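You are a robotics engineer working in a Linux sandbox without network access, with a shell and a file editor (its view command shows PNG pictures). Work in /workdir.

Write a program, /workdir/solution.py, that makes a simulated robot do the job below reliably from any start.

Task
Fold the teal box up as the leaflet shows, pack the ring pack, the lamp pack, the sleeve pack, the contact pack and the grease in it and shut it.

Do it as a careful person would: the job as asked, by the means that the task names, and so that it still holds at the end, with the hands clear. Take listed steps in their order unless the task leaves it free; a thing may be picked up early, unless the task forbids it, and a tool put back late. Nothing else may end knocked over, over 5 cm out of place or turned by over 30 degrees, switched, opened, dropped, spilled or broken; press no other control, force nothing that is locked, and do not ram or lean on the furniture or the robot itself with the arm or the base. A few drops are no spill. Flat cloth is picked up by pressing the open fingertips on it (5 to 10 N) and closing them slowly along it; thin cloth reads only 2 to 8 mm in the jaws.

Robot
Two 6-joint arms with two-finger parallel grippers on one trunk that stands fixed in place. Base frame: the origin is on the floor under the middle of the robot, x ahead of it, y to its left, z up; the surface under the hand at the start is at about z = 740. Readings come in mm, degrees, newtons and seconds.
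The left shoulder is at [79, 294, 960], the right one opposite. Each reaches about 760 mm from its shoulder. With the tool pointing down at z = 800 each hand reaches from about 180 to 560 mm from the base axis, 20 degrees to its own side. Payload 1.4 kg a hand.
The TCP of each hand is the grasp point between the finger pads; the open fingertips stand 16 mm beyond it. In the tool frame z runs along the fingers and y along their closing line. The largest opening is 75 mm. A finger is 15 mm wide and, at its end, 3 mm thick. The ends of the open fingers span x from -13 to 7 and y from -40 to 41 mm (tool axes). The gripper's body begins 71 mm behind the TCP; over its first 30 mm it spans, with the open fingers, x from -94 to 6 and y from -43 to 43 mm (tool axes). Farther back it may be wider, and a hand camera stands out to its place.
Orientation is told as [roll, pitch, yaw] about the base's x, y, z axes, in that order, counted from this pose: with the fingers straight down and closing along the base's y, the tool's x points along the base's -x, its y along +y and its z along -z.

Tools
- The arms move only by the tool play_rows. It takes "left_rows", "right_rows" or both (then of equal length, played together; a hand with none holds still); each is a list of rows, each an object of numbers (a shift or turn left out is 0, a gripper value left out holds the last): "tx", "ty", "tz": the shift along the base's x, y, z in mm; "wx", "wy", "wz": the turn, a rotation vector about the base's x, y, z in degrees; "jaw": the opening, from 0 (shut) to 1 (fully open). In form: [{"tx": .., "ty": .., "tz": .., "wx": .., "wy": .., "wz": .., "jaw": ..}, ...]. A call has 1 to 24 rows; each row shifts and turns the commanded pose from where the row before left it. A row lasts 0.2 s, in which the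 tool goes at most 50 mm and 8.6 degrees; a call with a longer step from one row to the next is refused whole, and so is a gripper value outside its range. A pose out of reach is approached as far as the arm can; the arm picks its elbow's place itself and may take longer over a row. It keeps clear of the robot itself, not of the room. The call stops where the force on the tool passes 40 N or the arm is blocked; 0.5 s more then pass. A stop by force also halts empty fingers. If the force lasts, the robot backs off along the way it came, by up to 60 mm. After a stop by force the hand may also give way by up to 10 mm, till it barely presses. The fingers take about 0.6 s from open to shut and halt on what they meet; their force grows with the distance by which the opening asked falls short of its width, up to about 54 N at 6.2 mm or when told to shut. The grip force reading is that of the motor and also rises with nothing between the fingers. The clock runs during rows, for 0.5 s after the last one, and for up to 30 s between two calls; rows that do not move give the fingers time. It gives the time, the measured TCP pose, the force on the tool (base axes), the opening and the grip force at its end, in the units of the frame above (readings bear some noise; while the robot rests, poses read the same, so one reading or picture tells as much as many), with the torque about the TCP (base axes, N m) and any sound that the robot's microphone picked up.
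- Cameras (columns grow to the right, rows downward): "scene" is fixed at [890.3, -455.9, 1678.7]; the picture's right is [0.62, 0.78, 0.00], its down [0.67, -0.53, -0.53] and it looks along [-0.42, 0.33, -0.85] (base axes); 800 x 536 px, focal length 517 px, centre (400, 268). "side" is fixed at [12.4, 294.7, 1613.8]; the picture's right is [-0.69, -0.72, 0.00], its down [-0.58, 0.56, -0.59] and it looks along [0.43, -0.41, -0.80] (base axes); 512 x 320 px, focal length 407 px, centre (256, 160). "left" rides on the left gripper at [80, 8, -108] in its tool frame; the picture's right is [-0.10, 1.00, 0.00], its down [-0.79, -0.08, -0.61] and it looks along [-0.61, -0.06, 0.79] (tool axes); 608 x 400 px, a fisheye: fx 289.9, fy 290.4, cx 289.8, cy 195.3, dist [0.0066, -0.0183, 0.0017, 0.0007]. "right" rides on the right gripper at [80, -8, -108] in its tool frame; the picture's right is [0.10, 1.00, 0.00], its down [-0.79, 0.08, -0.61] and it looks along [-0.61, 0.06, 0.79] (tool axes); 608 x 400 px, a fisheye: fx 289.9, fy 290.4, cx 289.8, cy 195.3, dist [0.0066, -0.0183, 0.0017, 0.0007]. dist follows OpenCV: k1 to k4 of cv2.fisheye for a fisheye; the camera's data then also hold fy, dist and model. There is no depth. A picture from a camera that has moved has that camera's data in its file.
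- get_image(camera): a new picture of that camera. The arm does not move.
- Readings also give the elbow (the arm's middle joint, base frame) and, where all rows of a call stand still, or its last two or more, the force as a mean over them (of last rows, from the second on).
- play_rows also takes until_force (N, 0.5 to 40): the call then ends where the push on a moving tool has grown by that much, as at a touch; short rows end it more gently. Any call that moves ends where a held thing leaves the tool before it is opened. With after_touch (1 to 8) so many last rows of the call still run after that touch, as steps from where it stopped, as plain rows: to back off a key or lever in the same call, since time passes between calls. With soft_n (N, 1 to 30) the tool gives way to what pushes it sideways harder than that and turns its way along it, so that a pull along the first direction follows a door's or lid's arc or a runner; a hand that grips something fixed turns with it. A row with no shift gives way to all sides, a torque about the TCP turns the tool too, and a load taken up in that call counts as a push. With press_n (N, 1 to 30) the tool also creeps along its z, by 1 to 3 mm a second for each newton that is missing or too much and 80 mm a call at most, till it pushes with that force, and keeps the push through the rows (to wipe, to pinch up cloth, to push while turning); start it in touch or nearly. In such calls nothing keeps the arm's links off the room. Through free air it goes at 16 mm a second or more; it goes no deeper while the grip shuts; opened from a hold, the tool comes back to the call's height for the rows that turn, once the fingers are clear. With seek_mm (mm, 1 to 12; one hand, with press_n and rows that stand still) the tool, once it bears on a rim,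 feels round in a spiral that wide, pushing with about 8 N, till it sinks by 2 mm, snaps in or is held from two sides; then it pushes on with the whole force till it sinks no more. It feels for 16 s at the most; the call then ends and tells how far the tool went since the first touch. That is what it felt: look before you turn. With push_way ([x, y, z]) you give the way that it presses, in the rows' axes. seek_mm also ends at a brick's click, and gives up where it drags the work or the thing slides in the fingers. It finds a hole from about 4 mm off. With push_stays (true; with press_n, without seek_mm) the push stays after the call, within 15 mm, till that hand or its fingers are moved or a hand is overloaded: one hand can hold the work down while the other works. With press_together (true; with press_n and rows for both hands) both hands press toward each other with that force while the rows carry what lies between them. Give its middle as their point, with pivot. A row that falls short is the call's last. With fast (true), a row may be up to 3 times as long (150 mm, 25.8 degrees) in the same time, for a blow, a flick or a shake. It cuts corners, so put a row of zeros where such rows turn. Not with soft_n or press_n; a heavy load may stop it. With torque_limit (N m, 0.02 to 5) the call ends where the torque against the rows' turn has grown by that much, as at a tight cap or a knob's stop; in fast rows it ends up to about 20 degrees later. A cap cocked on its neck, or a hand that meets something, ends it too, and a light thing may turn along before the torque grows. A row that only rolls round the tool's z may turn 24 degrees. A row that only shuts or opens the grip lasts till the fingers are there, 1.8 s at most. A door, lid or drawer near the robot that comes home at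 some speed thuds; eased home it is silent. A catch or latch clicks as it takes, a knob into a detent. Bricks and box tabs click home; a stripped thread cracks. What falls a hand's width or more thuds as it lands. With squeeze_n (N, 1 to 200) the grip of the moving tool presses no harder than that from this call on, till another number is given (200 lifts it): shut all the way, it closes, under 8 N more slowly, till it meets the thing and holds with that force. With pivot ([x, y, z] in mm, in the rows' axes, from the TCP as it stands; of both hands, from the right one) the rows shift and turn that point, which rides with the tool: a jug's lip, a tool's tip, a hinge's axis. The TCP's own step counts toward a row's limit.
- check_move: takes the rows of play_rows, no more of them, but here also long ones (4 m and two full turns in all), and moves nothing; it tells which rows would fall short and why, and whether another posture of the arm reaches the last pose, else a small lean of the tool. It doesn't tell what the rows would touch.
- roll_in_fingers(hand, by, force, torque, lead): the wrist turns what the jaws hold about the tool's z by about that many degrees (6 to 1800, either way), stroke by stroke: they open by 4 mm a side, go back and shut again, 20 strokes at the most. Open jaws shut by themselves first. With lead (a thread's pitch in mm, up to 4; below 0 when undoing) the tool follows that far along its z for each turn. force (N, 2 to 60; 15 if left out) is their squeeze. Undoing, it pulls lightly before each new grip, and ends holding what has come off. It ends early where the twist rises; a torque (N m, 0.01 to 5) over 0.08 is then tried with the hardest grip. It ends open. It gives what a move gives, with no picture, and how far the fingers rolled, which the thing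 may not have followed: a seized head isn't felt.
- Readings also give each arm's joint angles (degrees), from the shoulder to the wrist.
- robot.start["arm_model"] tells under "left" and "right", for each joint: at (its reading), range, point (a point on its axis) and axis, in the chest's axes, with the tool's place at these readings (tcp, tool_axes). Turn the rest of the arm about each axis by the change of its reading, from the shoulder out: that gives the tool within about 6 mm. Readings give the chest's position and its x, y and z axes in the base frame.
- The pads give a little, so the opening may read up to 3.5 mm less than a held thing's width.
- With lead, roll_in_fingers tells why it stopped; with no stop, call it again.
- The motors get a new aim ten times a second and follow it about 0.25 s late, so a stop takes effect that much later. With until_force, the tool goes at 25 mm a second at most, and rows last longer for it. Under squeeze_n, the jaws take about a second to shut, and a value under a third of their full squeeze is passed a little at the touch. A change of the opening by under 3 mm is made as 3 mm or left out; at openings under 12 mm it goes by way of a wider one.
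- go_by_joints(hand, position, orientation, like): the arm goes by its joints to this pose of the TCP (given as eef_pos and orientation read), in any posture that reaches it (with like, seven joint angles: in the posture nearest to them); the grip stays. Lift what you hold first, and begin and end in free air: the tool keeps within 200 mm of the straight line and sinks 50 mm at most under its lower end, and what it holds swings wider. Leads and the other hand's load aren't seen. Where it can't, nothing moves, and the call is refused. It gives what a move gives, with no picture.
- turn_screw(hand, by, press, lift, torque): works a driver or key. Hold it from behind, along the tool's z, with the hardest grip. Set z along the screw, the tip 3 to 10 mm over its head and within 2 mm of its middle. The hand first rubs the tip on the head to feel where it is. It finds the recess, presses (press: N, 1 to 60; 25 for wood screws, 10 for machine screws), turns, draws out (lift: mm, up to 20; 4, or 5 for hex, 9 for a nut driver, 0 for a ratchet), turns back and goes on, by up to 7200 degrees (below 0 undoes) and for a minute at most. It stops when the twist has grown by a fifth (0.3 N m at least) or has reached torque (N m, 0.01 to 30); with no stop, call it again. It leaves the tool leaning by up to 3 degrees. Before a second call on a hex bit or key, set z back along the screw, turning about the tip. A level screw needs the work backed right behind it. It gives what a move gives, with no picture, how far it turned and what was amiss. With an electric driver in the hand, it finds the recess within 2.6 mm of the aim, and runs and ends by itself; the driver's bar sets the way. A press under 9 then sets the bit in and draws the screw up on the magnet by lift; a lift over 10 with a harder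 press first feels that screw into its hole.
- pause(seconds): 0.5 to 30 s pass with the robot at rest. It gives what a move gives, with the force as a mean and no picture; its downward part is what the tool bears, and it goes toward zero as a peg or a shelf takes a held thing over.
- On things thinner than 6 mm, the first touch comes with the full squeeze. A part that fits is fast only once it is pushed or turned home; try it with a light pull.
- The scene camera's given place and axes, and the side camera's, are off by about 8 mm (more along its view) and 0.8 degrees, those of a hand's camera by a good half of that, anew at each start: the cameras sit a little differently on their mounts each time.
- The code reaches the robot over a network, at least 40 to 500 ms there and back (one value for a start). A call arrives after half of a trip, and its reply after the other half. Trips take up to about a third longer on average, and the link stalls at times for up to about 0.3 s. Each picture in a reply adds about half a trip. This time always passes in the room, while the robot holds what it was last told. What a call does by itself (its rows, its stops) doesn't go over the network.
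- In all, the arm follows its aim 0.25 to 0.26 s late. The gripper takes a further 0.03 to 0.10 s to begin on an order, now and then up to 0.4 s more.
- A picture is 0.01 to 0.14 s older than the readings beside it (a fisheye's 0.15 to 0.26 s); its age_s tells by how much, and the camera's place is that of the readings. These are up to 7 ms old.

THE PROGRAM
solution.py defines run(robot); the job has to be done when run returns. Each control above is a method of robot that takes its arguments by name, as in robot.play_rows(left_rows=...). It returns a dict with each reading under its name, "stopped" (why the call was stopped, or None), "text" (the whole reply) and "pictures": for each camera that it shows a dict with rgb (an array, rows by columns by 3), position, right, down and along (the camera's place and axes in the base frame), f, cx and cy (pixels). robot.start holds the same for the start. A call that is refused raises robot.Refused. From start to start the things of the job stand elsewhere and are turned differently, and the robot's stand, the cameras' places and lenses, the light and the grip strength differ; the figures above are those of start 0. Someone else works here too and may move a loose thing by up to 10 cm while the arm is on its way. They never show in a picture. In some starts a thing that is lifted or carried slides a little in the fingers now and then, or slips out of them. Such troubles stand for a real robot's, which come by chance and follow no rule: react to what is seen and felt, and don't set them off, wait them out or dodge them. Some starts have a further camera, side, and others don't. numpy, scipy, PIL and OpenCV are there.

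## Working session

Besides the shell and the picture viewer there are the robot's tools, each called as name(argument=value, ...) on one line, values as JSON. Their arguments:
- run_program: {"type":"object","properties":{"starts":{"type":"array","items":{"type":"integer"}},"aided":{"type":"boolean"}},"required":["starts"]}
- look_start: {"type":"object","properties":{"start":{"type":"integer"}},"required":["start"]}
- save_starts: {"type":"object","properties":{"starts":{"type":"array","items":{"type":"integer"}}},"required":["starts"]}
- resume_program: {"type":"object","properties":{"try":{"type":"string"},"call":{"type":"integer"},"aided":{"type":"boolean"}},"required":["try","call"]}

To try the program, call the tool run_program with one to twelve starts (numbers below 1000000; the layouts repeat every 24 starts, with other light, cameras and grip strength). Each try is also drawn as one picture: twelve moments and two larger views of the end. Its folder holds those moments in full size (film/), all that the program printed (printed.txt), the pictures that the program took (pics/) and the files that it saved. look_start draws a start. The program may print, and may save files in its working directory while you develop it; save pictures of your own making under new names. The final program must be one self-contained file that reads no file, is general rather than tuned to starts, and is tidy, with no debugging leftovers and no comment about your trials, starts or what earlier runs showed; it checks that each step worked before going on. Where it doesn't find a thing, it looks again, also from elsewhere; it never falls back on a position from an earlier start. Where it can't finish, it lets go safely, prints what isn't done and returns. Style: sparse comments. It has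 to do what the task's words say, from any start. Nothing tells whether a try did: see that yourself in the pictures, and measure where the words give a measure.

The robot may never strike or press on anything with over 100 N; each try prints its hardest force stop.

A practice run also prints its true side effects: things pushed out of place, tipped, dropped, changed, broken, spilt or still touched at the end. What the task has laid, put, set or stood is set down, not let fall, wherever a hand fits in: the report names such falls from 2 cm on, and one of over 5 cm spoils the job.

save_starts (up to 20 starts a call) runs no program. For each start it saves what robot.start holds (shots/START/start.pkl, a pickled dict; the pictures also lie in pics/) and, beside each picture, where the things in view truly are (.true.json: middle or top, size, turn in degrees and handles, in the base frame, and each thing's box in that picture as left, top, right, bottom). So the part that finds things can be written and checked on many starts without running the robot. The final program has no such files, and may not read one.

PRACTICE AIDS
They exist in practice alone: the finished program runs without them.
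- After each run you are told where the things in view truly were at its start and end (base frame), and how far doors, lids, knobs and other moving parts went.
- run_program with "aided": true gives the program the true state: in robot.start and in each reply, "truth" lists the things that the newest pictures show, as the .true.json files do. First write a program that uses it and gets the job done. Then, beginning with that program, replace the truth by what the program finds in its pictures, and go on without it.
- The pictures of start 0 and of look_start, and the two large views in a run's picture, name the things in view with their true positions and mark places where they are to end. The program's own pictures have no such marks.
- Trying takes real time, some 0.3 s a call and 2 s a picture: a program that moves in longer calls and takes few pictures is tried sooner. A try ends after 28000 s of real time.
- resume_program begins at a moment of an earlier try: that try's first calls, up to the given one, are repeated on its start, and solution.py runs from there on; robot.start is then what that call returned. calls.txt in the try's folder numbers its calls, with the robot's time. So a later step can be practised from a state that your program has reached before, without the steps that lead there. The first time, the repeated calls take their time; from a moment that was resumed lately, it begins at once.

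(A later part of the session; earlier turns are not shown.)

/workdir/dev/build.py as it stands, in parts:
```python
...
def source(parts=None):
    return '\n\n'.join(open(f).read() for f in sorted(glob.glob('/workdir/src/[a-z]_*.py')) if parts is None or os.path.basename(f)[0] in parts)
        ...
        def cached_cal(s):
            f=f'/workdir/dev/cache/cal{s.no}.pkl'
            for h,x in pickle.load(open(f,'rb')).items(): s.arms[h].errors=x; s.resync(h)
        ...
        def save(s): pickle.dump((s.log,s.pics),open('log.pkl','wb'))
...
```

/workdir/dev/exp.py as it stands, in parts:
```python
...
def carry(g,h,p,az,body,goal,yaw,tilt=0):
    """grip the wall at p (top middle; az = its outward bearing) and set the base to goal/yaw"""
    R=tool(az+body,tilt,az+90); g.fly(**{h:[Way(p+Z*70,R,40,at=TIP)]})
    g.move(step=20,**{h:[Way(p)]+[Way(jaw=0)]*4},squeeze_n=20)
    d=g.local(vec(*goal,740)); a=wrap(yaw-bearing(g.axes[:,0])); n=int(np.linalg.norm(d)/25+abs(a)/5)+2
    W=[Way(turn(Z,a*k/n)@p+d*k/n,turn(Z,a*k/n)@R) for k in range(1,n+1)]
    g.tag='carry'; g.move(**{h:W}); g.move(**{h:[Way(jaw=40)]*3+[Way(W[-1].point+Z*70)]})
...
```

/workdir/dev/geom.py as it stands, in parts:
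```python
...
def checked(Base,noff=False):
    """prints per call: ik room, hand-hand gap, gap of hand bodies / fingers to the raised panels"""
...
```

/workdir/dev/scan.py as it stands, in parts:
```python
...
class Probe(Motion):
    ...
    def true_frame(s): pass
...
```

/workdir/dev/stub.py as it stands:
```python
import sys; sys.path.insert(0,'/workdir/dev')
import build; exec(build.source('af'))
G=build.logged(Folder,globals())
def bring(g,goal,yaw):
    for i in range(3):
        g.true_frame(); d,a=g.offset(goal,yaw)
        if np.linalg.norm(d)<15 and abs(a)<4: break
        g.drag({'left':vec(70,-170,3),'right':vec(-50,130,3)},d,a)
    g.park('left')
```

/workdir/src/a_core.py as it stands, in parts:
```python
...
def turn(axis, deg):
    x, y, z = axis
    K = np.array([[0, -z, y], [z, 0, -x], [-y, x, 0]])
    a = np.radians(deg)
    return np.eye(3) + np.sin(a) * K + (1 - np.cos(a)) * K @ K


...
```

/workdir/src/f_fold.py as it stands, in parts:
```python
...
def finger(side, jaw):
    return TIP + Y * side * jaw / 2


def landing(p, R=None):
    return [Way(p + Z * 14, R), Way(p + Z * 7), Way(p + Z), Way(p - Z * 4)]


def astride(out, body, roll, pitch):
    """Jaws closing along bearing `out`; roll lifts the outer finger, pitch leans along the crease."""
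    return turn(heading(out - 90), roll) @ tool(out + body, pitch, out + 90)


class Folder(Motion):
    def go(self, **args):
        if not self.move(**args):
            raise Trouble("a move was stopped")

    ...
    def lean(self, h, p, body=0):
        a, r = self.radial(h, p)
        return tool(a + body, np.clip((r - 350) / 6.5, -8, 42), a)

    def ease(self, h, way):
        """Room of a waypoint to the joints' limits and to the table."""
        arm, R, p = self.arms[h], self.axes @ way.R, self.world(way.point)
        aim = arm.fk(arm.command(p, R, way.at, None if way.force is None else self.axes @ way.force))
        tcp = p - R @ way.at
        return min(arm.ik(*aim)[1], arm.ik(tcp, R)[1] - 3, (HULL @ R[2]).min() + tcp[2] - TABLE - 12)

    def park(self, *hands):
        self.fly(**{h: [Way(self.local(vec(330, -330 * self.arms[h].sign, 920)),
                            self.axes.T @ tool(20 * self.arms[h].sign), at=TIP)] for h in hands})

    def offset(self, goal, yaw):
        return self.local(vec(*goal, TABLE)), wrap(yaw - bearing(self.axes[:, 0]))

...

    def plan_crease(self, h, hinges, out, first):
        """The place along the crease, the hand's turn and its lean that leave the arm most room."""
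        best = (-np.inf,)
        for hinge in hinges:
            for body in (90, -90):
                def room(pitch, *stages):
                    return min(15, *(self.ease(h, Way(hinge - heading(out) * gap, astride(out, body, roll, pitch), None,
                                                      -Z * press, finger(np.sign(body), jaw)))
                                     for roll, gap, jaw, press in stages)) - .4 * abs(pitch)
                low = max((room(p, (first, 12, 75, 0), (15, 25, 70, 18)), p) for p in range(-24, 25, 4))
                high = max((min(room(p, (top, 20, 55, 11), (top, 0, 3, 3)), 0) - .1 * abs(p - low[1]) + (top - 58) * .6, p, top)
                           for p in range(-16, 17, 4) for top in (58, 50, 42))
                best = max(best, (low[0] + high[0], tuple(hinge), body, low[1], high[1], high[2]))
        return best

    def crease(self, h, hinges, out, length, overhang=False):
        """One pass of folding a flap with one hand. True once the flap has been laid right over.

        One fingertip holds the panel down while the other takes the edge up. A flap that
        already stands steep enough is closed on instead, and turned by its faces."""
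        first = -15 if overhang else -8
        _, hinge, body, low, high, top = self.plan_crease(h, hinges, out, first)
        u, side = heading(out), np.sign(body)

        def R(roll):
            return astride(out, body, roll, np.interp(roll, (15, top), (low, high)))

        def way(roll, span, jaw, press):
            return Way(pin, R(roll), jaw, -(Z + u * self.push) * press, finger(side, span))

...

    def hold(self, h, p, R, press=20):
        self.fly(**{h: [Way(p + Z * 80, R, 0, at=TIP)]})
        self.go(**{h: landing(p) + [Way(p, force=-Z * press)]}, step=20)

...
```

```bash
cd /workdir; python3 - <<'E'
s=open('src/f_fold.py').read()
b=s.index('    def hold')
new='''    def carry(self, h, grips, goal, yaw):
        """Takes the box by a standing wall and slides it to a new place. grips: (point, bearing of the wall's normal)."""
        shift, spin = self.offset(goal, yaw)

        def track(p, out, body, pitch, n):
            return [Way(turn(Z, spin * k) @ p + shift * k, astride(out + spin * k, body, 0, pitch), at=TIP)
                    for k in np.linspace(0, 1, n)]

        _, p, *posture = max((min(15, *(self.ease(h, w) for w in track(p, out, body, pitch, 3))) - .3 * abs(pitch), tuple(p), out, body, pitch)
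                             for p, out in grips for body in (90, -90) for pitch in range(-24, 25, 6))
        ways = track(vec(*p), *posture, int(np.linalg.norm(shift) / 25 + abs(spin) / 5) + 3)
        self.fly(**{h: [Way(ways[0].point + Z * 70, ways[0].R, 50, at=TIP)]})
        self.go(**{h: ways[:1]})
        self.go(**{h: [Way(jaw=0)] * 5}, squeeze_n=40)
        self.go(**{h: ways + [Way(), Way(), Way(jaw=35), Way(), Way(), Way(ways[-1].point + Z * 80)]})

'''
open('src/f_fold.py','w').write(s[:b]+new+s[b:])
E
cat > dev/t.py <<'E'
import build,geom,time
exec(build.source('af')); np.set_printoptions(precision=1,suppress=True)
G=geom.checked(Folder,True)
def short(t): return [np.round(a).tolist() for a in t]
for e0 in (210,275,300):
  for y in (-200,):
    g=G(); g.quiet=True; g.N=18; g.S=9; g.push=.05; g.rows=10; g.park('left','right')
    for yaw in (160,185,210):
        print('== e0',e0,y,yaw); g.ang={}
        x=max(370,e0-.21*y+65); g.put(x,y,yaw)
        H=[vec(-101.5,v,1.5) for v in(-28,0,28,55)]; print(short(g.plan_crease('right',H,180,-8))); g.crease('right',H,180,53.5)
    for yaw in (130,140,150):
        g.ang={'L':79}; 
        E=turn(Z,yaw)@vec(155,30,0); x=e0-.21*(y+E[1])-30-E[0]; g.put(x,y,yaw); print('== near',yaw,x)
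        H=[vec(101.5,v,1.5) for v in(30,)]; print(short(g.plan_crease('right',H,0,-15))); g.crease('right',H,0,53.5,True)
E
cd dev; time python3 t.py 2>&1 | sed 's/np.float64//g'
```

```text
== e0 210 -200 160
[15.0, [-102.0, 28.0, 2.0], 90, 0, 0, 58]
go  t=14 room 11 gap 999 body 9 rtable
== e0 210 -200 185
[15.0, [-102.0, 0.0, 2.0], 90, 0, 0, 58]
go  t=30 room 8 gap 999 body 10 rtable
== e0 210 -200 210
[15.0, [-102.0, 0.0, 2.0], -90, 0, 0, 58]
go  t=49 room 8 gap 999 body 10 rtable
== near 130 323.7282281124854
[-19.0, [102.0, 30.0, 2.0], -90, 24, 0, 58]
crease  t=56 room -4 gap 999 body 120 rtable
go  t=58 room -4 gap 999 body 35 rtable
go  t=60 room -0 gap 999 body 26 rtable
go  t=62 room -0 gap 999 body 27 rtable
go  t=66 room 12 gap 999 body 1 rL
go  t=71 room 8 gap 999 body 15 rL
== near 140 343.9238602703905
[-17.0, [102.0, 30.0, 2.0], -90, 24, 0, 58]
crease  t=73 room -2 gap 999 body 120 rtable
go  t=75 room -2 gap 999 body 35 rtable
go  t=76 room 2 gap 999 body 26 rtable
go  t=78 room 3 gap 999 body 26 rtable
go  t=83 room 17 gap 999 body 1 rtable
go  t=88 room 12 gap 999 body 6 rL
== near 150 360.41489763043
[-10.0, [102.0, 30.0, 2.0], -90, 0, 0, 58]
crease  t=90 room -7 gap 999 body 153 rtable
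go  t=92 room -7 gap 999 body 77 rtable
go  t=93 room -2 gap 999 body 68 rtable
go  t=95 room -2 gap 999 body 68 rtable
go  t=97 room 7 gap 999 body 92 rtable
go  t=100 room 8 gap 999 body -1 rtable
go  t=104 room 7 gap 999 body 11 rL
== e0 275 -200 160
[15.0, [-102.0, 55.0, 2.0], 90, 0, 0, 58]
go  t=14 room 9 gap 999 body 9 rtable
== e0 275 -200 185
[14.0, [-102.0, -28.0, 2.0], -90, 0, 0, 58]
crease  t=23 room 7 gap 999 body 179 rtable
go  t=33 room 7 gap 999 body 10 rtable
== e0 275 -200 210
[14.0, [-102.0, 28.0, 2.0], 90, 0, 0, 58]
crease  t=44 room 8 gap 999 body 179 rtable
go  t=54 room 7 gap 999 body 10 rtable
== near 130 388.7282281124854
[2.0, [102.0, 30.0, 2.0], -90, 20, 0, 58]
go  t=71 room 16 gap 999 body 2 rL
== near 140 408.9238602703905
[5.0, [102.0, 30.0, 2.0], -90, 20, 0, 58]
go  t=87 room 3 gap 999 body 2 rL
== near 150 425.41489763043
[7.0, [102.0, 30.0, 2.0], -90, 0, 0, 50]
go  t=103 room 3 gap 999 body 3 rL
== e0 300 -200 160
[13.0, [-102.0, 55.0, 2.0], 90, 4, 0, 58]
go  t=14 room 14 gap 999 body 10 rtable
== e0 300 -200 185
[3.0, [-102.0, 28.0, 2.0], -90, 0, 0, 58]
crease  t=23 room -3 gap 999 body 180 rtable
go  t=25 room 2 gap 999 body 91 rtable
go  t=33 room 11 gap 999 body 11 rtable
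== e0 300 -200 210
[5.0, [-102.0, -28.0, 2.0], 90, 0, 0, 58]
crease  t=43 room 1 gap 999 body 180 rtable
crease  t=44 room -0 gap 999 body 180 rtable
go  t=46 room 4 gap 999 body 91 rtable
go  t=54 room 10 gap 999 body 11 rtable
== near 130 413.7282281124854
[10.0, [102.0, 30.0, 2.0], -90, 8, 0, 58]
go  t=71 room 10 gap 999 body 2 rL
== near 140 433.9238602703905
[11.0, [102.0, 30.0, 2.0], -90, 0, -4, 58]
go  t=87 room -0 gap 999 body 1 rL
go  t=90 room 16 gap 999 body 14 rL
== near 150 450.41489763043
[9.0, [102.0, 30.0, 2.0], -90, 0, -12, 50]
go  t=102 room 7 gap 999 body 3 rL
real	0m18.171s
user	0m18.321s
sys	0m0.152s
```

```bash
cd /workdir; sed -i 's/def plan_crease(self, h, hinges, out, first):/def plan_crease(self, h, hinges, out, first, most):/; s/for p in range(-16, 17, 4) for top in (58, 50, 42))/for p in range(-16, 17, 4) for top in (most, most - 8, most - 16))/; s/def crease(self, h, hinges, out, length, overhang=False):/def crease(self, h, hinges, out, length, overhang=False, most=58):/; s/self.plan_crease(h, hinges, out, first)/self.plan_crease(h, hinges, out, first, most)/' src/f_fold.py
cat > solution.py <<'E'
exec(open('/workdir/dev/stub.py').read())
def run(robot):
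    g=G(robot); g.cached_cal(); g.N=18; g.push=.05; g.S,g.rows={56:(9,10),80:(13,10),104:(9,22)}[g.no]
    try:
        bring(g,(395,-200),185)
        for i in range(6):
            g.true_frame()
            if g.crease('right',[vec(-101.5,v,1.5) for v in(0,28,55)],180,53.5): break
        else: return
        g.true_frame(); g.carry('right',[(vec(-102,v,22),180) for v in (0,40)],(465,-200),140)
        for i in range(6):
            g.true_frame()
            if g.crease('right',[vec(101.5,v,1.5) for v in(0,30)],0,53.5,most=52): break
    except Trouble: pass
    finally: g.save()
E
cat > dev/brief.py <<'E'
import sys,re
for f in sys.argv[1:]:
    print(f[5:-8],end='')
    for l in open(f):
        if not l.startswith('#'): print('\n'+l.strip()[:200],end=''); continue
        if ' l[' in l and ' r[' in l: continue
        m=re.search(r' o(\d+/\d+)',l); a=re.findall(r' ([A-Z][A-Za-z]*=-?\d+)',l); F=re.search(r'F\[-?\d+ -?\d+ (-?\d+)\]',l); b=re.search(r'\| (\S+)',l)
        if 'stopped' in l or 'reach' in l or 'ended' in l: print(' !!',l[:170],end='')
        if re.match(r'#\d+ (crease|carry) ',l) and (' o75' in l or ' o50' in l): print('\n ',l.split()[0],l.split()[1][:2],b.group(1),end=':')
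        elif m and F and (int(F.group(1))>6 or not m.group(1).startswith('75')): print(f" N{F.group(1)} {m.group(1)}",end='')
        if a: print(' ',*a,end=',')
    print()
E
```

```text
(no output)
```

run_program(starts=[56,80,104], aided=true)

```text
start 56: the program ran to its end; ended at 108 s after 44 calls; force stops 0; side effects: kitbox left side is still touched; picture: runs/030_start56/film.png
truly, at the start (base frame, mm): teal box middle [505.0, 21.0, 741.0], turned 161.0 degrees; ring pack middle [612.0, 309.0, 750.0], turned -54.0 degrees; teal box inside top [505.0, 19.0, 743.0], turned 161.0 degrees; lamp pack middle [536.0, 373.0, 751.0], turned -38.0 degrees; sleeve pack middle [393.0, 244.0, 750.0], turned -137.0 degrees; contact pack middle [462.0, 310.0, 749.0], turned 155.0 degrees; grease middle [301.0, 219.0, 750.0], turned -89.0 degrees; teal box right back ear middle [347.0, -43.0, 741.0], turned to 0.0 degrees (shut 90.0, open 0.0); teal box right side middle [384.0, 63.0, 741.0], turned to 0.0 degrees (shut 90.0, open 0.0); teal box right lid wing middle [320.0, -152.0, 741.0], turned to 0.0 degrees (shut 90.0, open 0.0); teal box right front ear middle [422.0, 169.0, 741.0], turned to -0.0 degrees (shut 90.0, open 0.0); green patch lead middle [287.0, 473.0, 743.0]; green patch plug middle [405.0, 439.0, 745.0], turned -78.0 degrees; teal box back wall middle [468.0, -86.0, 741.0], turned to -0.0 degrees (shut 90.0, open 0.0); teal box lid middle [432.0, -188.0, 741.0], turned to 0.0 degrees (shut 90.0, open 0.0); teal box front wall middle [543.0, 128.0, 741.0], turned to -0.0 degrees (shut 90.0, open 0.0)
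truly, at the end (base frame, mm): teal box middle [310.0, -210.0, 738.0], turned -176.0 degrees; ring pack middle [612.0, 309.0, 750.0], turned -54.0 degrees; teal box inside top [309.0, -212.0, 740.0], turned -176.0 degrees; lamp pack middle [536.0, 373.0, 751.0], turned -38.0 degrees; sleeve pack middle [393.0, 244.0, 750.0], turned -137.0 degrees; contact pack middle [462.0, 310.0, 749.0], turned 155.0 degrees; grease middle [301.0, 219.0, 750.0], turned -89.0 degrees; teal box left side middle [412.0, -203.0, 810.0], turned to 30.9 degrees (shut 90.0, open 0.0); teal box left front ear middle [401.0, -92.0, 816.0], turned to -0.0 degrees (shut 90.0, open 0.0); teal box left back ear middle [423.0, -315.0, 804.0], turned to 0.9 degrees (shut 90.0, open 0.0); teal box front wall middle [298.0, -97.0, 745.0], turned to 0.1 degrees (shut 90.0, open 0.0); teal box back wall middle [321.0, -322.0, 732.0], turned to -0.0 degrees (shut 90.0, open 0.0); teal box wall top middle [295.0, -68.0, 746.0], turned to -0.1 degrees (shut 90.0, open 0.0); teal box inner wall middle [292.0, -38.0, 748.0], turned to 0.0 degrees (shut 90.0, open 0.0); green patch plug middle [405.0, 439.0, 745.0], turned -78.0 degrees; teal box left lid wing middle [435.0, -426.0, 782.0], turned to 0.1 degrees (shut 90.0, open 0.0)
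truly, parts that move: teal box right back ear turns from 90 (shut) to 0 (open) degrees: 0 at the start, 0 to 0 on the way, 0 at the end; teal box right side turns from 90 (shut) to 0 (open) degrees: 0 at the start, -2.1 to 0 on the way, -0.1 at the end; teal box right lid wing turns from 90 (shut) to 0 (open) degrees: 0 at the start, 0 to 0.1 on the way, 0.1 at the end; teal box right front ear turns from 90 (shut) to 0 (open) degrees: -0 at the start, -0 to 0.4 on the way, 0.4 at the end; teal box back wall turns from 90 (shut) to 0 (open) degrees: -0 at the start, -0 to 0.5 on the way, -0 at the end; teal box lid turns from 90 (shut) to 0 (open) degrees: 0 at the start, 0 to 0 on the way, 0 at the end; teal box front wall turns from 90 (shut) to 0 (open) degrees: -0 at the start, -0.3 to 0.2 on the way, 0.1 at the end; teal box left back ear turns from 90 (shut) to 0 (open) degrees: 0 at the start, 0 to 1 on the way, 0.9 at the end

start 80: the program ran to its end; ended at 110 s after 42 calls; force stops 0; side effects: kitbox left side is still touched; picture: runs/030_start80/film.png
truly, at the start (base frame, mm): teal box middle [505.0, 21.0, 741.0], turned 161.0 degrees; ring pack middle [612.0, 309.0, 750.0], turned -54.0 degrees; teal box inside top [505.0, 19.0, 743.0], turned 161.0 degrees; lamp pack middle [536.0, 373.0, 751.0], turned -38.0 degrees; sleeve pack middle [393.0, 244.0, 750.0], turned -137.0 degrees; contact pack middle [462.0, 310.0, 749.0], turned 155.0 degrees; grease middle [301.0, 219.0, 750.0], turned -89.0 degrees; teal box right back ear middle [347.0, -43.0, 741.0], turned to 0.0 degrees (shut 90.0, open 0.0); teal box right side middle [384.0, 63.0, 741.0], turned to 0.0 degrees (shut 90.0, open 0.0); teal box right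 lid wing middle [320.0, -152.0, 741.0], turned to 0.0 degrees (shut 90.0, open 0.0); teal box back wall middle [468.0, -86.0, 741.0], turned to -0.0 degrees (shut 90.0, open 0.0); teal box right front ear middle [422.0, 169.0, 741.0], turned to -0.0 degrees (shut 90.0, open 0.0); teal box lid middle [432.0, -188.0, 741.0], turned to 0.0 degrees (shut 90.0, open 0.0); green patch lead middle [287.0, 473.0, 743.0]; green patch plug middle [405.0, 439.0, 745.0], turned -78.0 degrees; teal box front wall middle [543.0, 128.0, 741.0], turned to -0.0 degrees (shut 90.0, open 0.0)
truly, at the end (base frame, mm): teal box middle [299.0, -212.0, 732.0], turned -174.0 degrees; ring pack middle [612.0, 309.0, 750.0], turned -54.0 degrees; teal box inside top [299.0, -214.0, 733.0], turned -174.0 degrees; lamp pack middle [536.0, 373.0, 751.0], turned -38.0 degrees; sleeve pack middle [393.0, 244.0, 750.0], turned -137.0 degrees; contact pack middle [462.0, 310.0, 749.0], turned 155.0 degrees; grease middle [301.0, 219.0, 750.0], turned -89.0 degrees; teal box left side middle [407.0, -200.0, 801.0], turned to 9.1 degrees (shut 90.0, open 0.0); teal box left front ear middle [391.0, -88.0, 805.0], turned to -0.0 degrees (shut 90.0, open 0.0); teal box left back ear middle [421.0, -311.0, 796.0], turned to 0.6 degrees (shut 90.0, open 0.0); teal box front wall middle [284.0, -100.0, 736.0], turned to 0.0 degrees (shut 90.0, open 0.0); teal box back wall middle [315.0, -324.0, 728.0], turned to -0.0 degrees (shut 90.0, open 0.0); teal box wall top middle [280.0, -70.0, 738.0], turned to -0.1 degrees (shut 90.0, open 0.0); green patch plug middle [405.0, 439.0, 745.0], turned -78.0 degrees; teal box left lid wing middle [430.0, -423.0, 783.0], turned to 0.1 degrees (shut 90.0, open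 0.0); teal box inner wall middle [276.0, -41.0, 739.0], turned to 0.0 degrees (shut 90.0, open 0.0)
truly, parts that move: teal box right back ear turns from 90 (shut) to 0 (open) degrees: 0 at the start, 0 to 0 on the way, 0 at the end; teal box right side turns from 90 (shut) to 0 (open) degrees: 0 at the start, -2.8 to 0 on the way, -1.1 at the end; teal box right lid wing turns from 90 (shut) to 0 (open) degrees: 0 at the start, 0 to 0.1 on the way, 0.1 at the end; teal box back wall turns from 90 (shut) to 0 (open) degrees: -0 at the start, -0 to 0.3 on the way, -0 at the end; teal box right front ear turns from 90 (shut) to 0 (open) degrees: -0 at the start, -0 to 1.3 on the way, 1.1 at the end; teal box lid turns from 90 (shut) to 0 (open) degrees: 0 at the start, 0 to 0 on the way, 0 at the end; teal box front wall turns from 90 (shut) to 0 (open) degrees: -0 at the start, -0.2 to 0.1 on the way, 0 at the end; teal box inner wall turns from 90 (shut) to 0 (open) degrees: -0 at the start, -0 to 0.1 on the way, 0 at the end

start 104: the program ran to its end; ended at 125 s after 44 calls; force stops 0; side effects: kitbox left side is still touched; picture: runs/030_start104/film.png
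truly, at the start (base frame, mm): teal box middle [505.0, 21.0, 741.0], turned 161.0 degrees; ring pack middle [612.0, 309.0, 750.0], turned -54.0 degrees; teal box inside top [505.0, 19.0, 743.0], turned 161.0 degrees; lamp pack middle [536.0, 373.0, 751.0], turned -38.0 degrees; sleeve pack middle [393.0, 244.0, 750.0], turned -137.0 degrees; contact pack middle [462.0, 310.0, 749.0], turned 155.0 degrees; grease middle [301.0, 219.0, 750.0], turned -89.0 degrees; teal box right back ear middle [347.0, -43.0, 741.0], turned to 0.0 degrees (shut 90.0, open 0.0); teal box right side middle [384.0, 63.0, 741.0], turned to 0.0 degrees (shut 90.0, open 0.0); teal box right lid wing middle [320.0, -152.0, 741.0], turned to 0.0 degrees (shut 90.0, open 0.0); green patch plug middle [405.0, 439.0, 745.0], turned -78.0 degrees; teal box right front ear middle [422.0, 169.0, 741.0], turned to -0.0 degrees (shut 90.0, open 0.0); teal box back wall middle [468.0, -86.0, 741.0], turned to -0.0 degrees (shut 90.0, open 0.0); green patch lead middle [287.0, 473.0, 743.0]; teal box lid middle [432.0, -188.0, 741.0], turned to 0.0 degrees (shut 90.0, open 0.0); green patch plug middle [382.0, 551.0, 745.0], turned -78.0 degrees
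truly, at the end (base frame, mm): teal box middle [301.0, -216.0, 732.0], turned -177.0 degrees; ring pack middle [612.0, 309.0, 750.0], turned -54.0 degrees; teal box inside top [301.0, -218.0, 733.0], turned -177.0 degrees; lamp pack middle [536.0, 373.0, 751.0], turned -38.0 degrees; sleeve pack middle [393.0, 244.0, 750.0], turned -137.0 degrees; contact pack middle [462.0, 310.0, 749.0], turned 155.0 degrees; grease middle [301.0, 219.0, 750.0], turned -89.0 degrees; teal box left side middle [407.0, -211.0, 804.0], turned to 11.9 degrees (shut 90.0, open 0.0); teal box left front ear middle [397.0, -100.0, 811.0], turned to -0.0 degrees (shut 90.0, open 0.0); teal box left back ear middle [417.0, -323.0, 796.0], turned to 0.6 degrees (shut 90.0, open 0.0); teal box front wall middle [291.0, -104.0, 740.0], turned to 0.1 degrees (shut 90.0, open 0.0); teal box wall top middle [288.0, -74.0, 742.0], turned to -0.0 degrees (shut 90.0, open 0.0); teal box back wall middle [312.0, -329.0, 724.0], turned to -0.0 degrees (shut 90.0, open 0.0); teal box inner wall middle [286.0, -45.0, 744.0], turned to 0.0 degrees (shut 90.0, open 0.0); green patch plug middle [405.0, 439.0, 745.0], turned -78.0 degrees; green patch lead middle [287.0, 473.0, 743.0]
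truly, parts that move: teal box right back ear turns from 90 (shut) to 0 (open) degrees: 0 at the start, 0 to 0 on the way, 0 at the end; teal box right side turns from 90 (shut) to 0 (open) degrees: 0 at the start, -4.6 to 0 on the way, -1.1 at the end; teal box right lid wing turns from 90 (shut) to 0 (open) degrees: 0 at the start, 0 to 0 on the way, 0 at the end; teal box right front ear turns from 90 (shut) to 0 (open) degrees: -0 at the start, -0 to 1.3 on the way, 1.1 at the end; teal box back wall turns from 90 (shut) to 0 (open) degrees: -0 at the start, -0 to 0.6 on the way, -0 at the end; teal box lid turns from 90 (shut) to 0 (open) degrees: 0 at the start, 0 to 0 on the way, -0 at the end; teal box inner wall turns from 90 (shut) to 0 (open) degrees: -0 at the start, -0 to 0.1 on the way, 0 at the end; teal box left back ear turns from 90 (shut) to 0 (open) degrees: 0 at the start, 0 to 0.7 on the way, 0.6 at the end
```

```bash
cd /workdir; python3 dev/brief.py runs/030_start*/out.txt
```

```text
030_start104 N1 0/41
  #9 cr 397,-199,184: N18 75/0 N16 68/9 N8 0/0  L=2,
  #15 cr 385,-201,184: N17 75/0 N16 67/8 N7 0/19  L=3,
  #21 cr 375,-203,185: N18 75/0 N15 66/9 N1 0/42  L=4,
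  #27 cr 364,-205,185: N18 74/0 N16 67/8 N8 0/14  L=6, N-1 74/0 N0 74/0 N16 74/0 N15 66/6 N1 0/14  L=12,
  #39 cr 330,-213,189: N17 74/0 N16 65/9 N4 23/0
030_start56 N1 0/40
  #9 cr 403,-197,182: N16 75/0 N17 68/9 N6 19/0  L=2,
  #15 cr 393,-198,183: N16 75/0 N16 68/8 N7 13/0  L=3,
  #21 cr 385,-199,183: N18 74/0 N17 69/6 N10 32/0  L=14,
  #27 cr 374,-200,183: N17 74/0 N17 64/6 N3 0/0  L=15,
  #33 cr 354,-204,185: N19 74/0 N15 64/7  L=16, N11 31/0
  #39 cr 334,-207,187: N15 74/0 N16 64/6 N11 46/6  L=68, N0 74/0  L=31,
030_start80 N0 0/42
  #7 cr 395,-196,183: N17 74/0 N16 66/14 N5 28/0  L=3,
  #13 cr 384,-197,183: N17 75/0 N16 67/9 N3 27/0  L=4,
  #19 cr 371,-199,183: N17 74/0 N16 62/8  L=5, N8 0/0
  #25 cr 358,-200,184: N17 75/0 N17 62/10 N11 25/0  L=6,
  #31 cr 348,-202,186: N17 75/0 N16 60/10 N9 10/0  L=9,
  #37 cr 335,-205,187: N18 75/0 N17 61/8 N6 20/0
```

```bash
cd /workdir
ls runs | head -40 | tr '\n' ' '; for d in runs/009*; do echo $d; grep -v '^$' $d/solution.py | cut -c1-220 | head -40; cut -c1-200 $d/out.txt | tail -32; done 2>/dev/null | head -90
```

```text
003_start0 004_start7 004_start8 005_start13 005_start32 005_start5 005_start7 005_start8 006_start104 006_start32 006_start56 006_start8 006_start80 007_start56 007_start8 007_start80 008_start56 008_start8 008_start80 009_start56 009_start8 009_start80 010_start56 010_start8 011_start80 012_start80 013_start80 014_start80 015_start80 016_start8 017_start56 017_start8 017_start80 018_start8 018_start80 019_start8 020_start8 020_start80 021_start56 021_start80 runs/009_start56
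import sys; sys.path.insert(0,'/workdir/dev')
from rig2 import *
def U(az): return np.array([np.cos(np.radians(az)),np.sin(np.radians(az)),0])
Z=np.array([0,0,1.])
def hold(g,h,p,R):
    g.mv('',**{h:[((*p,60),R,0)]}); g.mv('hold',**{h:[((*p,10),),((*p,-22),)]},mm=15)
def lift(g,h,name,P,az,L,body,tilt=10,w=70):
    u=U(az); P=np.array([*P,0]); R=ori(body,tilt,az+180)
    low=R@[0,1,0]; low=low*np.sign(low@u)*w/2
    def arc(a,r,t=0): a=np.radians(a); return P+u*(r*np.cos(a)+t*np.sin(a))+Z*(r*np.sin(a)-t*np.cos(a))
    M=lambda tag,*Q,**k: g.mv(tag,**{h:[(p-low,R,w) for p in Q]},**k)
    M('over',P+u*(L+6)+Z*60); M('down',P+u*(L+6)+Z*8,P+u*(L+6)-Z*7,mm=15)
    M('in',P+u*(L-24)-Z*4,mm=6); g.pic(h)
    for a in (25,50,75): M(f'arc{a}',*[arc(b,L-24)+Z*5 for b in (a-16,a-8,a)],mm=5)
    g.pic(h)
    M('off',arc(50,L+25),mm=10); g.call('pause','pause',seconds=2)
def single(g,h,pin,az,body,sq):
    def P(z,a,w,j=None): 
        R=ori(body,a,az); u=U(az)*np.cos(np.radians(a))+Z*np.sin(np.radians(a)); return (np.array([*pin,z])+u*w/2,R,j or w)
    M=lambda tag,Q,**k: (g.mv(tag,**{h:Q},**k),print(g.last[h+'_finger_force']))
    M('over',[P(60,0,72)]); M('down',[P(10,-1,72),P(-26,-1,72)],mm=15)
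    M('close+roll',[P(-26,-1,w) for w in (68,64,60)]+[P(-26,-1,58,48)]*3+[P(-26,a,58,48) for a in (4,10,16,22)],squeeze_n=sq)
    M('roll',[P(-26,a,56,45) for a in (28,34,40,46)])
    M('open',[P(-26,46,56,72)]*4); g.call('pause','pause',seconds=2); g.pic(h)
def run(robot):
    g=Rig2(robot)
    try:
        g.calibrate()
        if g.no==80: return single(g,'right',(0,290),90,180,9)
        if g.no==8: return single(g,'left',(30,-135),270,180,9)
        if g.no==56:
            g.mv('',right=[((0,380,120),ori(180),0)])
            hold(g,'left',(0,130),ori(150,28,150)); lift(g,'right','teal box lid flap',(0,303),90,47,180)
    finally: g.save()
#3 hold t=7   l[ -6.2 131.7  -0.8] d[-6.4  1.7 21.3] F[-2  0  3] o0 | [-4  2  1] 0 t0 
#4 over t=8   r[ -3.1 324.3  66.9] d[-3.2  2.7  0.8] F[7 0 1] o70 | [-4  2  1] 0 t0 
#5 down t=10   r[ -2.8 322.3   6.3] d[-2.9  0.7  7.3] F[1 1 7] o70 | [-4  2  1] 0 t0 
#6 in t=12   r[ -0.9 311.4   4.8] d[-1.1 19.8  2.8] F[4 5 4] o71 | [-4  2  1] 0 t0 
#8 arc25 t=14   r[  0.1 310.2  13.6] d[ 0.  20.8 -7.2] F[ 0  5 -2] o71 | [-4  1  1] 0 t0 Lid=2
#9 arc50 t=15   r[  1.8 308.   22. ] d[ 1.7 24.6 -6.7] F[ 0  4 -2] o71 | [-6 -1  1] -1 t0 Lid=5
#10 arc75 t=16   r[  3.2 300.9  27.6] d[ 3.1 26.4 -5.6] F[-6  2 -2] o71 | [-9 -6  2] -2 t0 Lid=6
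#12 off t=18   r[ -1.9 314.2  59.9] d[-2.  -0.7 -1.3] F[-2 -1 -1] o70 | [ -9 -10   1] -2 t0 lid flap=1
#13 pause t=21   | [ -9 -10   1] -2 t0 lid flap=1
runs/009_start8
import sys; sys.path.insert(0,'/workdir/dev')
from rig2 import *
def U(az): return np.array([np.cos(np.radians(az)),np.sin(np.radians(az)),0])
Z=np.array([0,0,1.])
def hold(g,h,p,R):
    g.mv('',**{h:[((*p,60),R,0)]}); g.mv('hold',**{h:[((*p,10),),((*p,-22),)]},mm=15)
def lift(g,h,name,P,az,L,body,tilt=10,w=70):
    u=U(az); P=np.array([*P,0]); R=ori(body,tilt,az+180)
    low=R@[0,1,0]; low=low*np.sign(low@u)*w/2
    def arc(a,r,t=0): a=np.radians(a); return P+u*(r*np.cos(a)+t*np.sin(a))+Z*(r*np.sin(a)-t*np.cos(a))
    M=lambda tag,*Q,**k: g.mv(tag,**{h:[(p-low,R,w) for p in Q]},**k)
    M('over',P+u*(L+6)+Z*60); M('down',P+u*(L+6)+Z*8,P+u*(L+6)-Z*7,mm=15)
    M('in',P+u*(L-24)-Z*4,mm=6); g.pic(h)
    for a in (25,50,75): M(f'arc{a}',*[arc(b,L-24)+Z*5 for b in (a-16,a-8,a)],mm=5)
    g.pic(h)
    M('off',arc(50,L+25),mm=10); g.call('pause','pause',seconds=2)
def single(g,h,pin,az,body,sq):
    def P(z,a,w,j=None): 
        R=ori(body,a,az); u=U(az)*np.cos(np.radians(a))+Z*np.sin(np.radians(a)); return (np.array([*pin,z])+u*w/2,R,j or w)
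    M=lambda tag,Q,**k: (g.mv(tag,**{h:Q},**k),print(g.last[h+'_finger_force']))
    M('over',[P(60,0,72)]); M('down',[P(10,-1,72),P(-26,-1,72)],mm=15)
    M('close+roll',[P(-26,-1,w) for w in (68,64,60)]+[P(-26,-1,58,48)]*3+[P(-26,a,58,48) for a in (4,10,16,22)],squeeze_n=sq)
    M('roll',[P(-26,a,56,45) for a in (28,34,40,46)])
    M('open',[P(-26,46,56,72)]*4); g.call('pause','pause',seconds=2); g.pic(h)
def run(robot):
    g=Rig2(robot)
    try:
        g.calibrate()
        if g.no==80: return single(g,'right',(0,290),90,180,9)
        if g.no==8: return single(g,'left',(30,-135),270,180,9)
        if g.no==56:
            g.mv('',right=[((0,380,120),ori(180),0)])
            hold(g,'left',(0,130),ori(150,28,150)); lift(g,'right','teal box lid flap',(0,303),90,47,180)
    finally: g.save()
!! reach left [  30. -171.   60.] 16 [12.7 72.7 26.9 82.  88.7 -6.4]
#1 over t=2   l[  48.9 -171.3   50.8] d[ 7.3 -1.6 -5.4] F[ 4  1 -1] o72 | [0 0 1] 0 t0 
0.1
!! reach left [  30.  -171.     9.4] 9 [12.3 72.6 38.1 71.7 87.7 -6.8]
!! reach left [  30.  -171.   -26.6] 8 [12.3 97.   1.9 89.9 87.7 -6.8]
#2 down t=5   l[  61.4 -168.1  -11.2] d[-3.4 -1.3 34.2] F[-7 -2  8] o72 | [0 0 2] 0 t0 
0.0
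!! reach left [  30.  -169.   -26.6] 8 [12.5 98.1  1.9 91.2 87.7 -6.6]
!! reach left [  30.  -167.   -26.6] 8 [12.8 99.1  1.9 92.1 87.7 -6.3]
!! reach left [  30.  -165.   -26.5] 73 [13.  87.1 15.4 80.4 87.7 -6.1]
!! reach left [  30.  -164.   -26.5] 71 [13.1 87.  15.6 80.2 87.7 -6. ]
```

```bash
cd /workdir; cut -c1-220 runs/027_start80/out.txt | tail -22; cut -c1-200 runs/027_start80/solution.py
```

```text
#1 hold t=20 l[78 -76 85] e[8 -1 2] F[7 -2 -1] o0/42 | 442,-197,149 
#2 go t=24 l[78 -75 0] e[8 0 -3] F[-4 0 15] o0/42 | 442,-197,149 
#3 run t=26 r[-165 58 82] e[-1 3 2] F[9 4 0] o75/0 | 442,-197,149 
#4 go t=30 r[-148 60 0] e[7 5 0] F[-4 2 2] o75/2 | 440,-198,148 
#5 go t=32 r[-144 68 7] e[10 13 -7] F[-6 1 -3] o75/2 | 435,-199,146 L=5
#6 go t=33 r[-109 63 22] e[38 8 -7] F[-7 -3 -2] o75/0 | 434,-199,145 L=1
#7 go t=35 r[-87 67 20] e[43 12 -9] F[6 3 0] o75/0 | 434,-199,145 
#8 go t=37 r[-60 67 20] e[43 12 -10] F[-4 -2 0] o75/0 | 434,-199,145 
#9 go t=40 r[-44 69 11] e[43 14 -14] F[-2 1 0] o75/0 | 434,-199,145 
#10 go t=42 r[-47 68 4] e[28 13 -6] F[2 -1 3] o74/0 | 434,-199,145 
#11 go t=44 r[-73 56 97] e[2 1 -4] F[-1 -1 -2] o75/0 | 434,-199,145 
exec(open('/workdir/dev/stub.py').read())
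def run(robot):
    g=G(robot); g.cached_cal(); F={80:5,104:6.5}[g.no]
    try:
        g.true_frame(); p=vec(70,-75,3); g.hold('left',p,g.lean('left',p),20)
        W=g.stroke(vec(-101.5,55,1.5),180,53.5,0,165,90,12,F); p=W[0].point-X*9
        g.fly(right=[Way(p+Z*80,W[0].R,75,at=W[0].at)])
        g.go(right=landing(p)+[Way(p,force=-Z*3),Way(W[0].point,force=-Z*3+X*(F+1.5))],step=12)
        for a,b in((0,4),(4,8),(8,13),(13,19),(19,26),(26,34)): g.go(right=W[a:b],step=12)
        g.go(right=[Way(W[-1].point+Z*30),Way(W[-1].point+Z*90)])
    except Trouble: pass
    finally: g.save()
```

```bash
cd /workdir; cat > solution.py <<'E'
exec(open('/workdir/dev/stub.py').read())
def two(g,roll,H):
    g.true_frame(); p=vec(-10,45,3); g.hold('right',p,g.lean('right',p),22)
    hinge=vec(101.5,-40,1.5); u=X; body=max((90,-90),key=lambda b:g.ease('left',Way(hinge+u*50,astride(0,b,roll,0),at=finger(-np.sign(b),75))))
    R=astride(0,body,roll,0); at=finger(-np.sign(body),75); e=hinge+u*53.5-Z*1.5
    g.fly(left=[Way(e+u*9+Z*80,R,75,at=at)])
    g.go(left=landing(e+u*9)+[Way(e+u*9,force=-Z*8),Way(e,force=-Z*8-u*(H+3)),Way(e,force=-Z*8-u*(H+3))],step=12)
    g.go(left=[Way(e,force=-Z*1-u*H)],step=12)
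    for a in (4,8,12,17,23,30,40):
        c,s=np.cos(np.radians(a)),np.sin(np.radians(a)); g.tag=f'z={53.5*s:.1f}'
        g.go(left=[Way(hinge-Z*1.5+u*53.5*c+Z*53.5*s,force=-u*H+Z*2)],step=5)
    g.go(left=[Way(e+u*20+Z*40),Way(e+u*20+Z*90)])
def one(g,d,N,S,rate):
    bring(g,(410,-200),185); g.true_frame(); h='right'; out=180; u=-X
    _,hinge,body,low,high,top=g.plan_crease(h,[vec(-101.5,v,1.5) for v in(0,28,55)],out,-8,58); side=np.sign(body); print(hinge,body,low,high)
    R=lambda a: astride(out,body,a,np.interp(a,(15,top),(low,high))); w=53.5+d
    way=lambda a,span,jaw,press: Way(pin,R(a),jaw,-(Z+u*.08)*press,finger(side,span))
    p=hinge+u*(53.5+7)-Z*1.5
    g.fly(right=[Way(p+Z*85,R(-8),w+3,at=finger(-side,w+3))]); g.go(right=landing(p)+[Way(p-u*k,force=-Z*6-u*3) for k in (0,6,11)])
    pin=g.tip(h,finger(side,w+3))*[1,1,0]+Z*3
    g.go(right=[way(-6,w+3,w+3,8),way(-5,w+3,w+3,N)],step=25)
    g.go(right=[way(-5,w,w-(3 if rate else 10),N)]*3,squeeze_n=S); span=g.read['right_opening']
    if rate:
        g.go(right=[way(a,span-k*3,span-k*3-3,np.interp(a,(15,58),(N,13))) for k,a in enumerate((0,5,10,16,23,30,37),0)])
        span=g.read['right_opening']; g.go(right=[way(a,span,span-10,np.interp(a,(15,58),(N,13))) for a in (44,51,58)],squeeze_n=12)
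    else:
        for A in ((0,5,10),(15,20,25),(30,35,40),(46,52,58)): g.go(right=[way(a,span,span-10,np.interp(a,(15,58),(N,13))) for a in A])
    g.go(right=[way(58,x,75,3) for x in np.linspace(g.read['right_opening'],75,4)[1:]]+[Way(pin+Z*25),Way(pin+Z*70,R(20))])
def run(robot):
    g=G(robot); g.cached_cal()
    try:
        {8:lambda:two(g,-5,8),104:lambda:two(g,-15,6.5),56:lambda:one(g,4,26,11,0),80:lambda:one(g,18,26,22,1)}[g.no]()
    except Trouble: pass
    finally: g.save()
E
```

```text
(no output)
```

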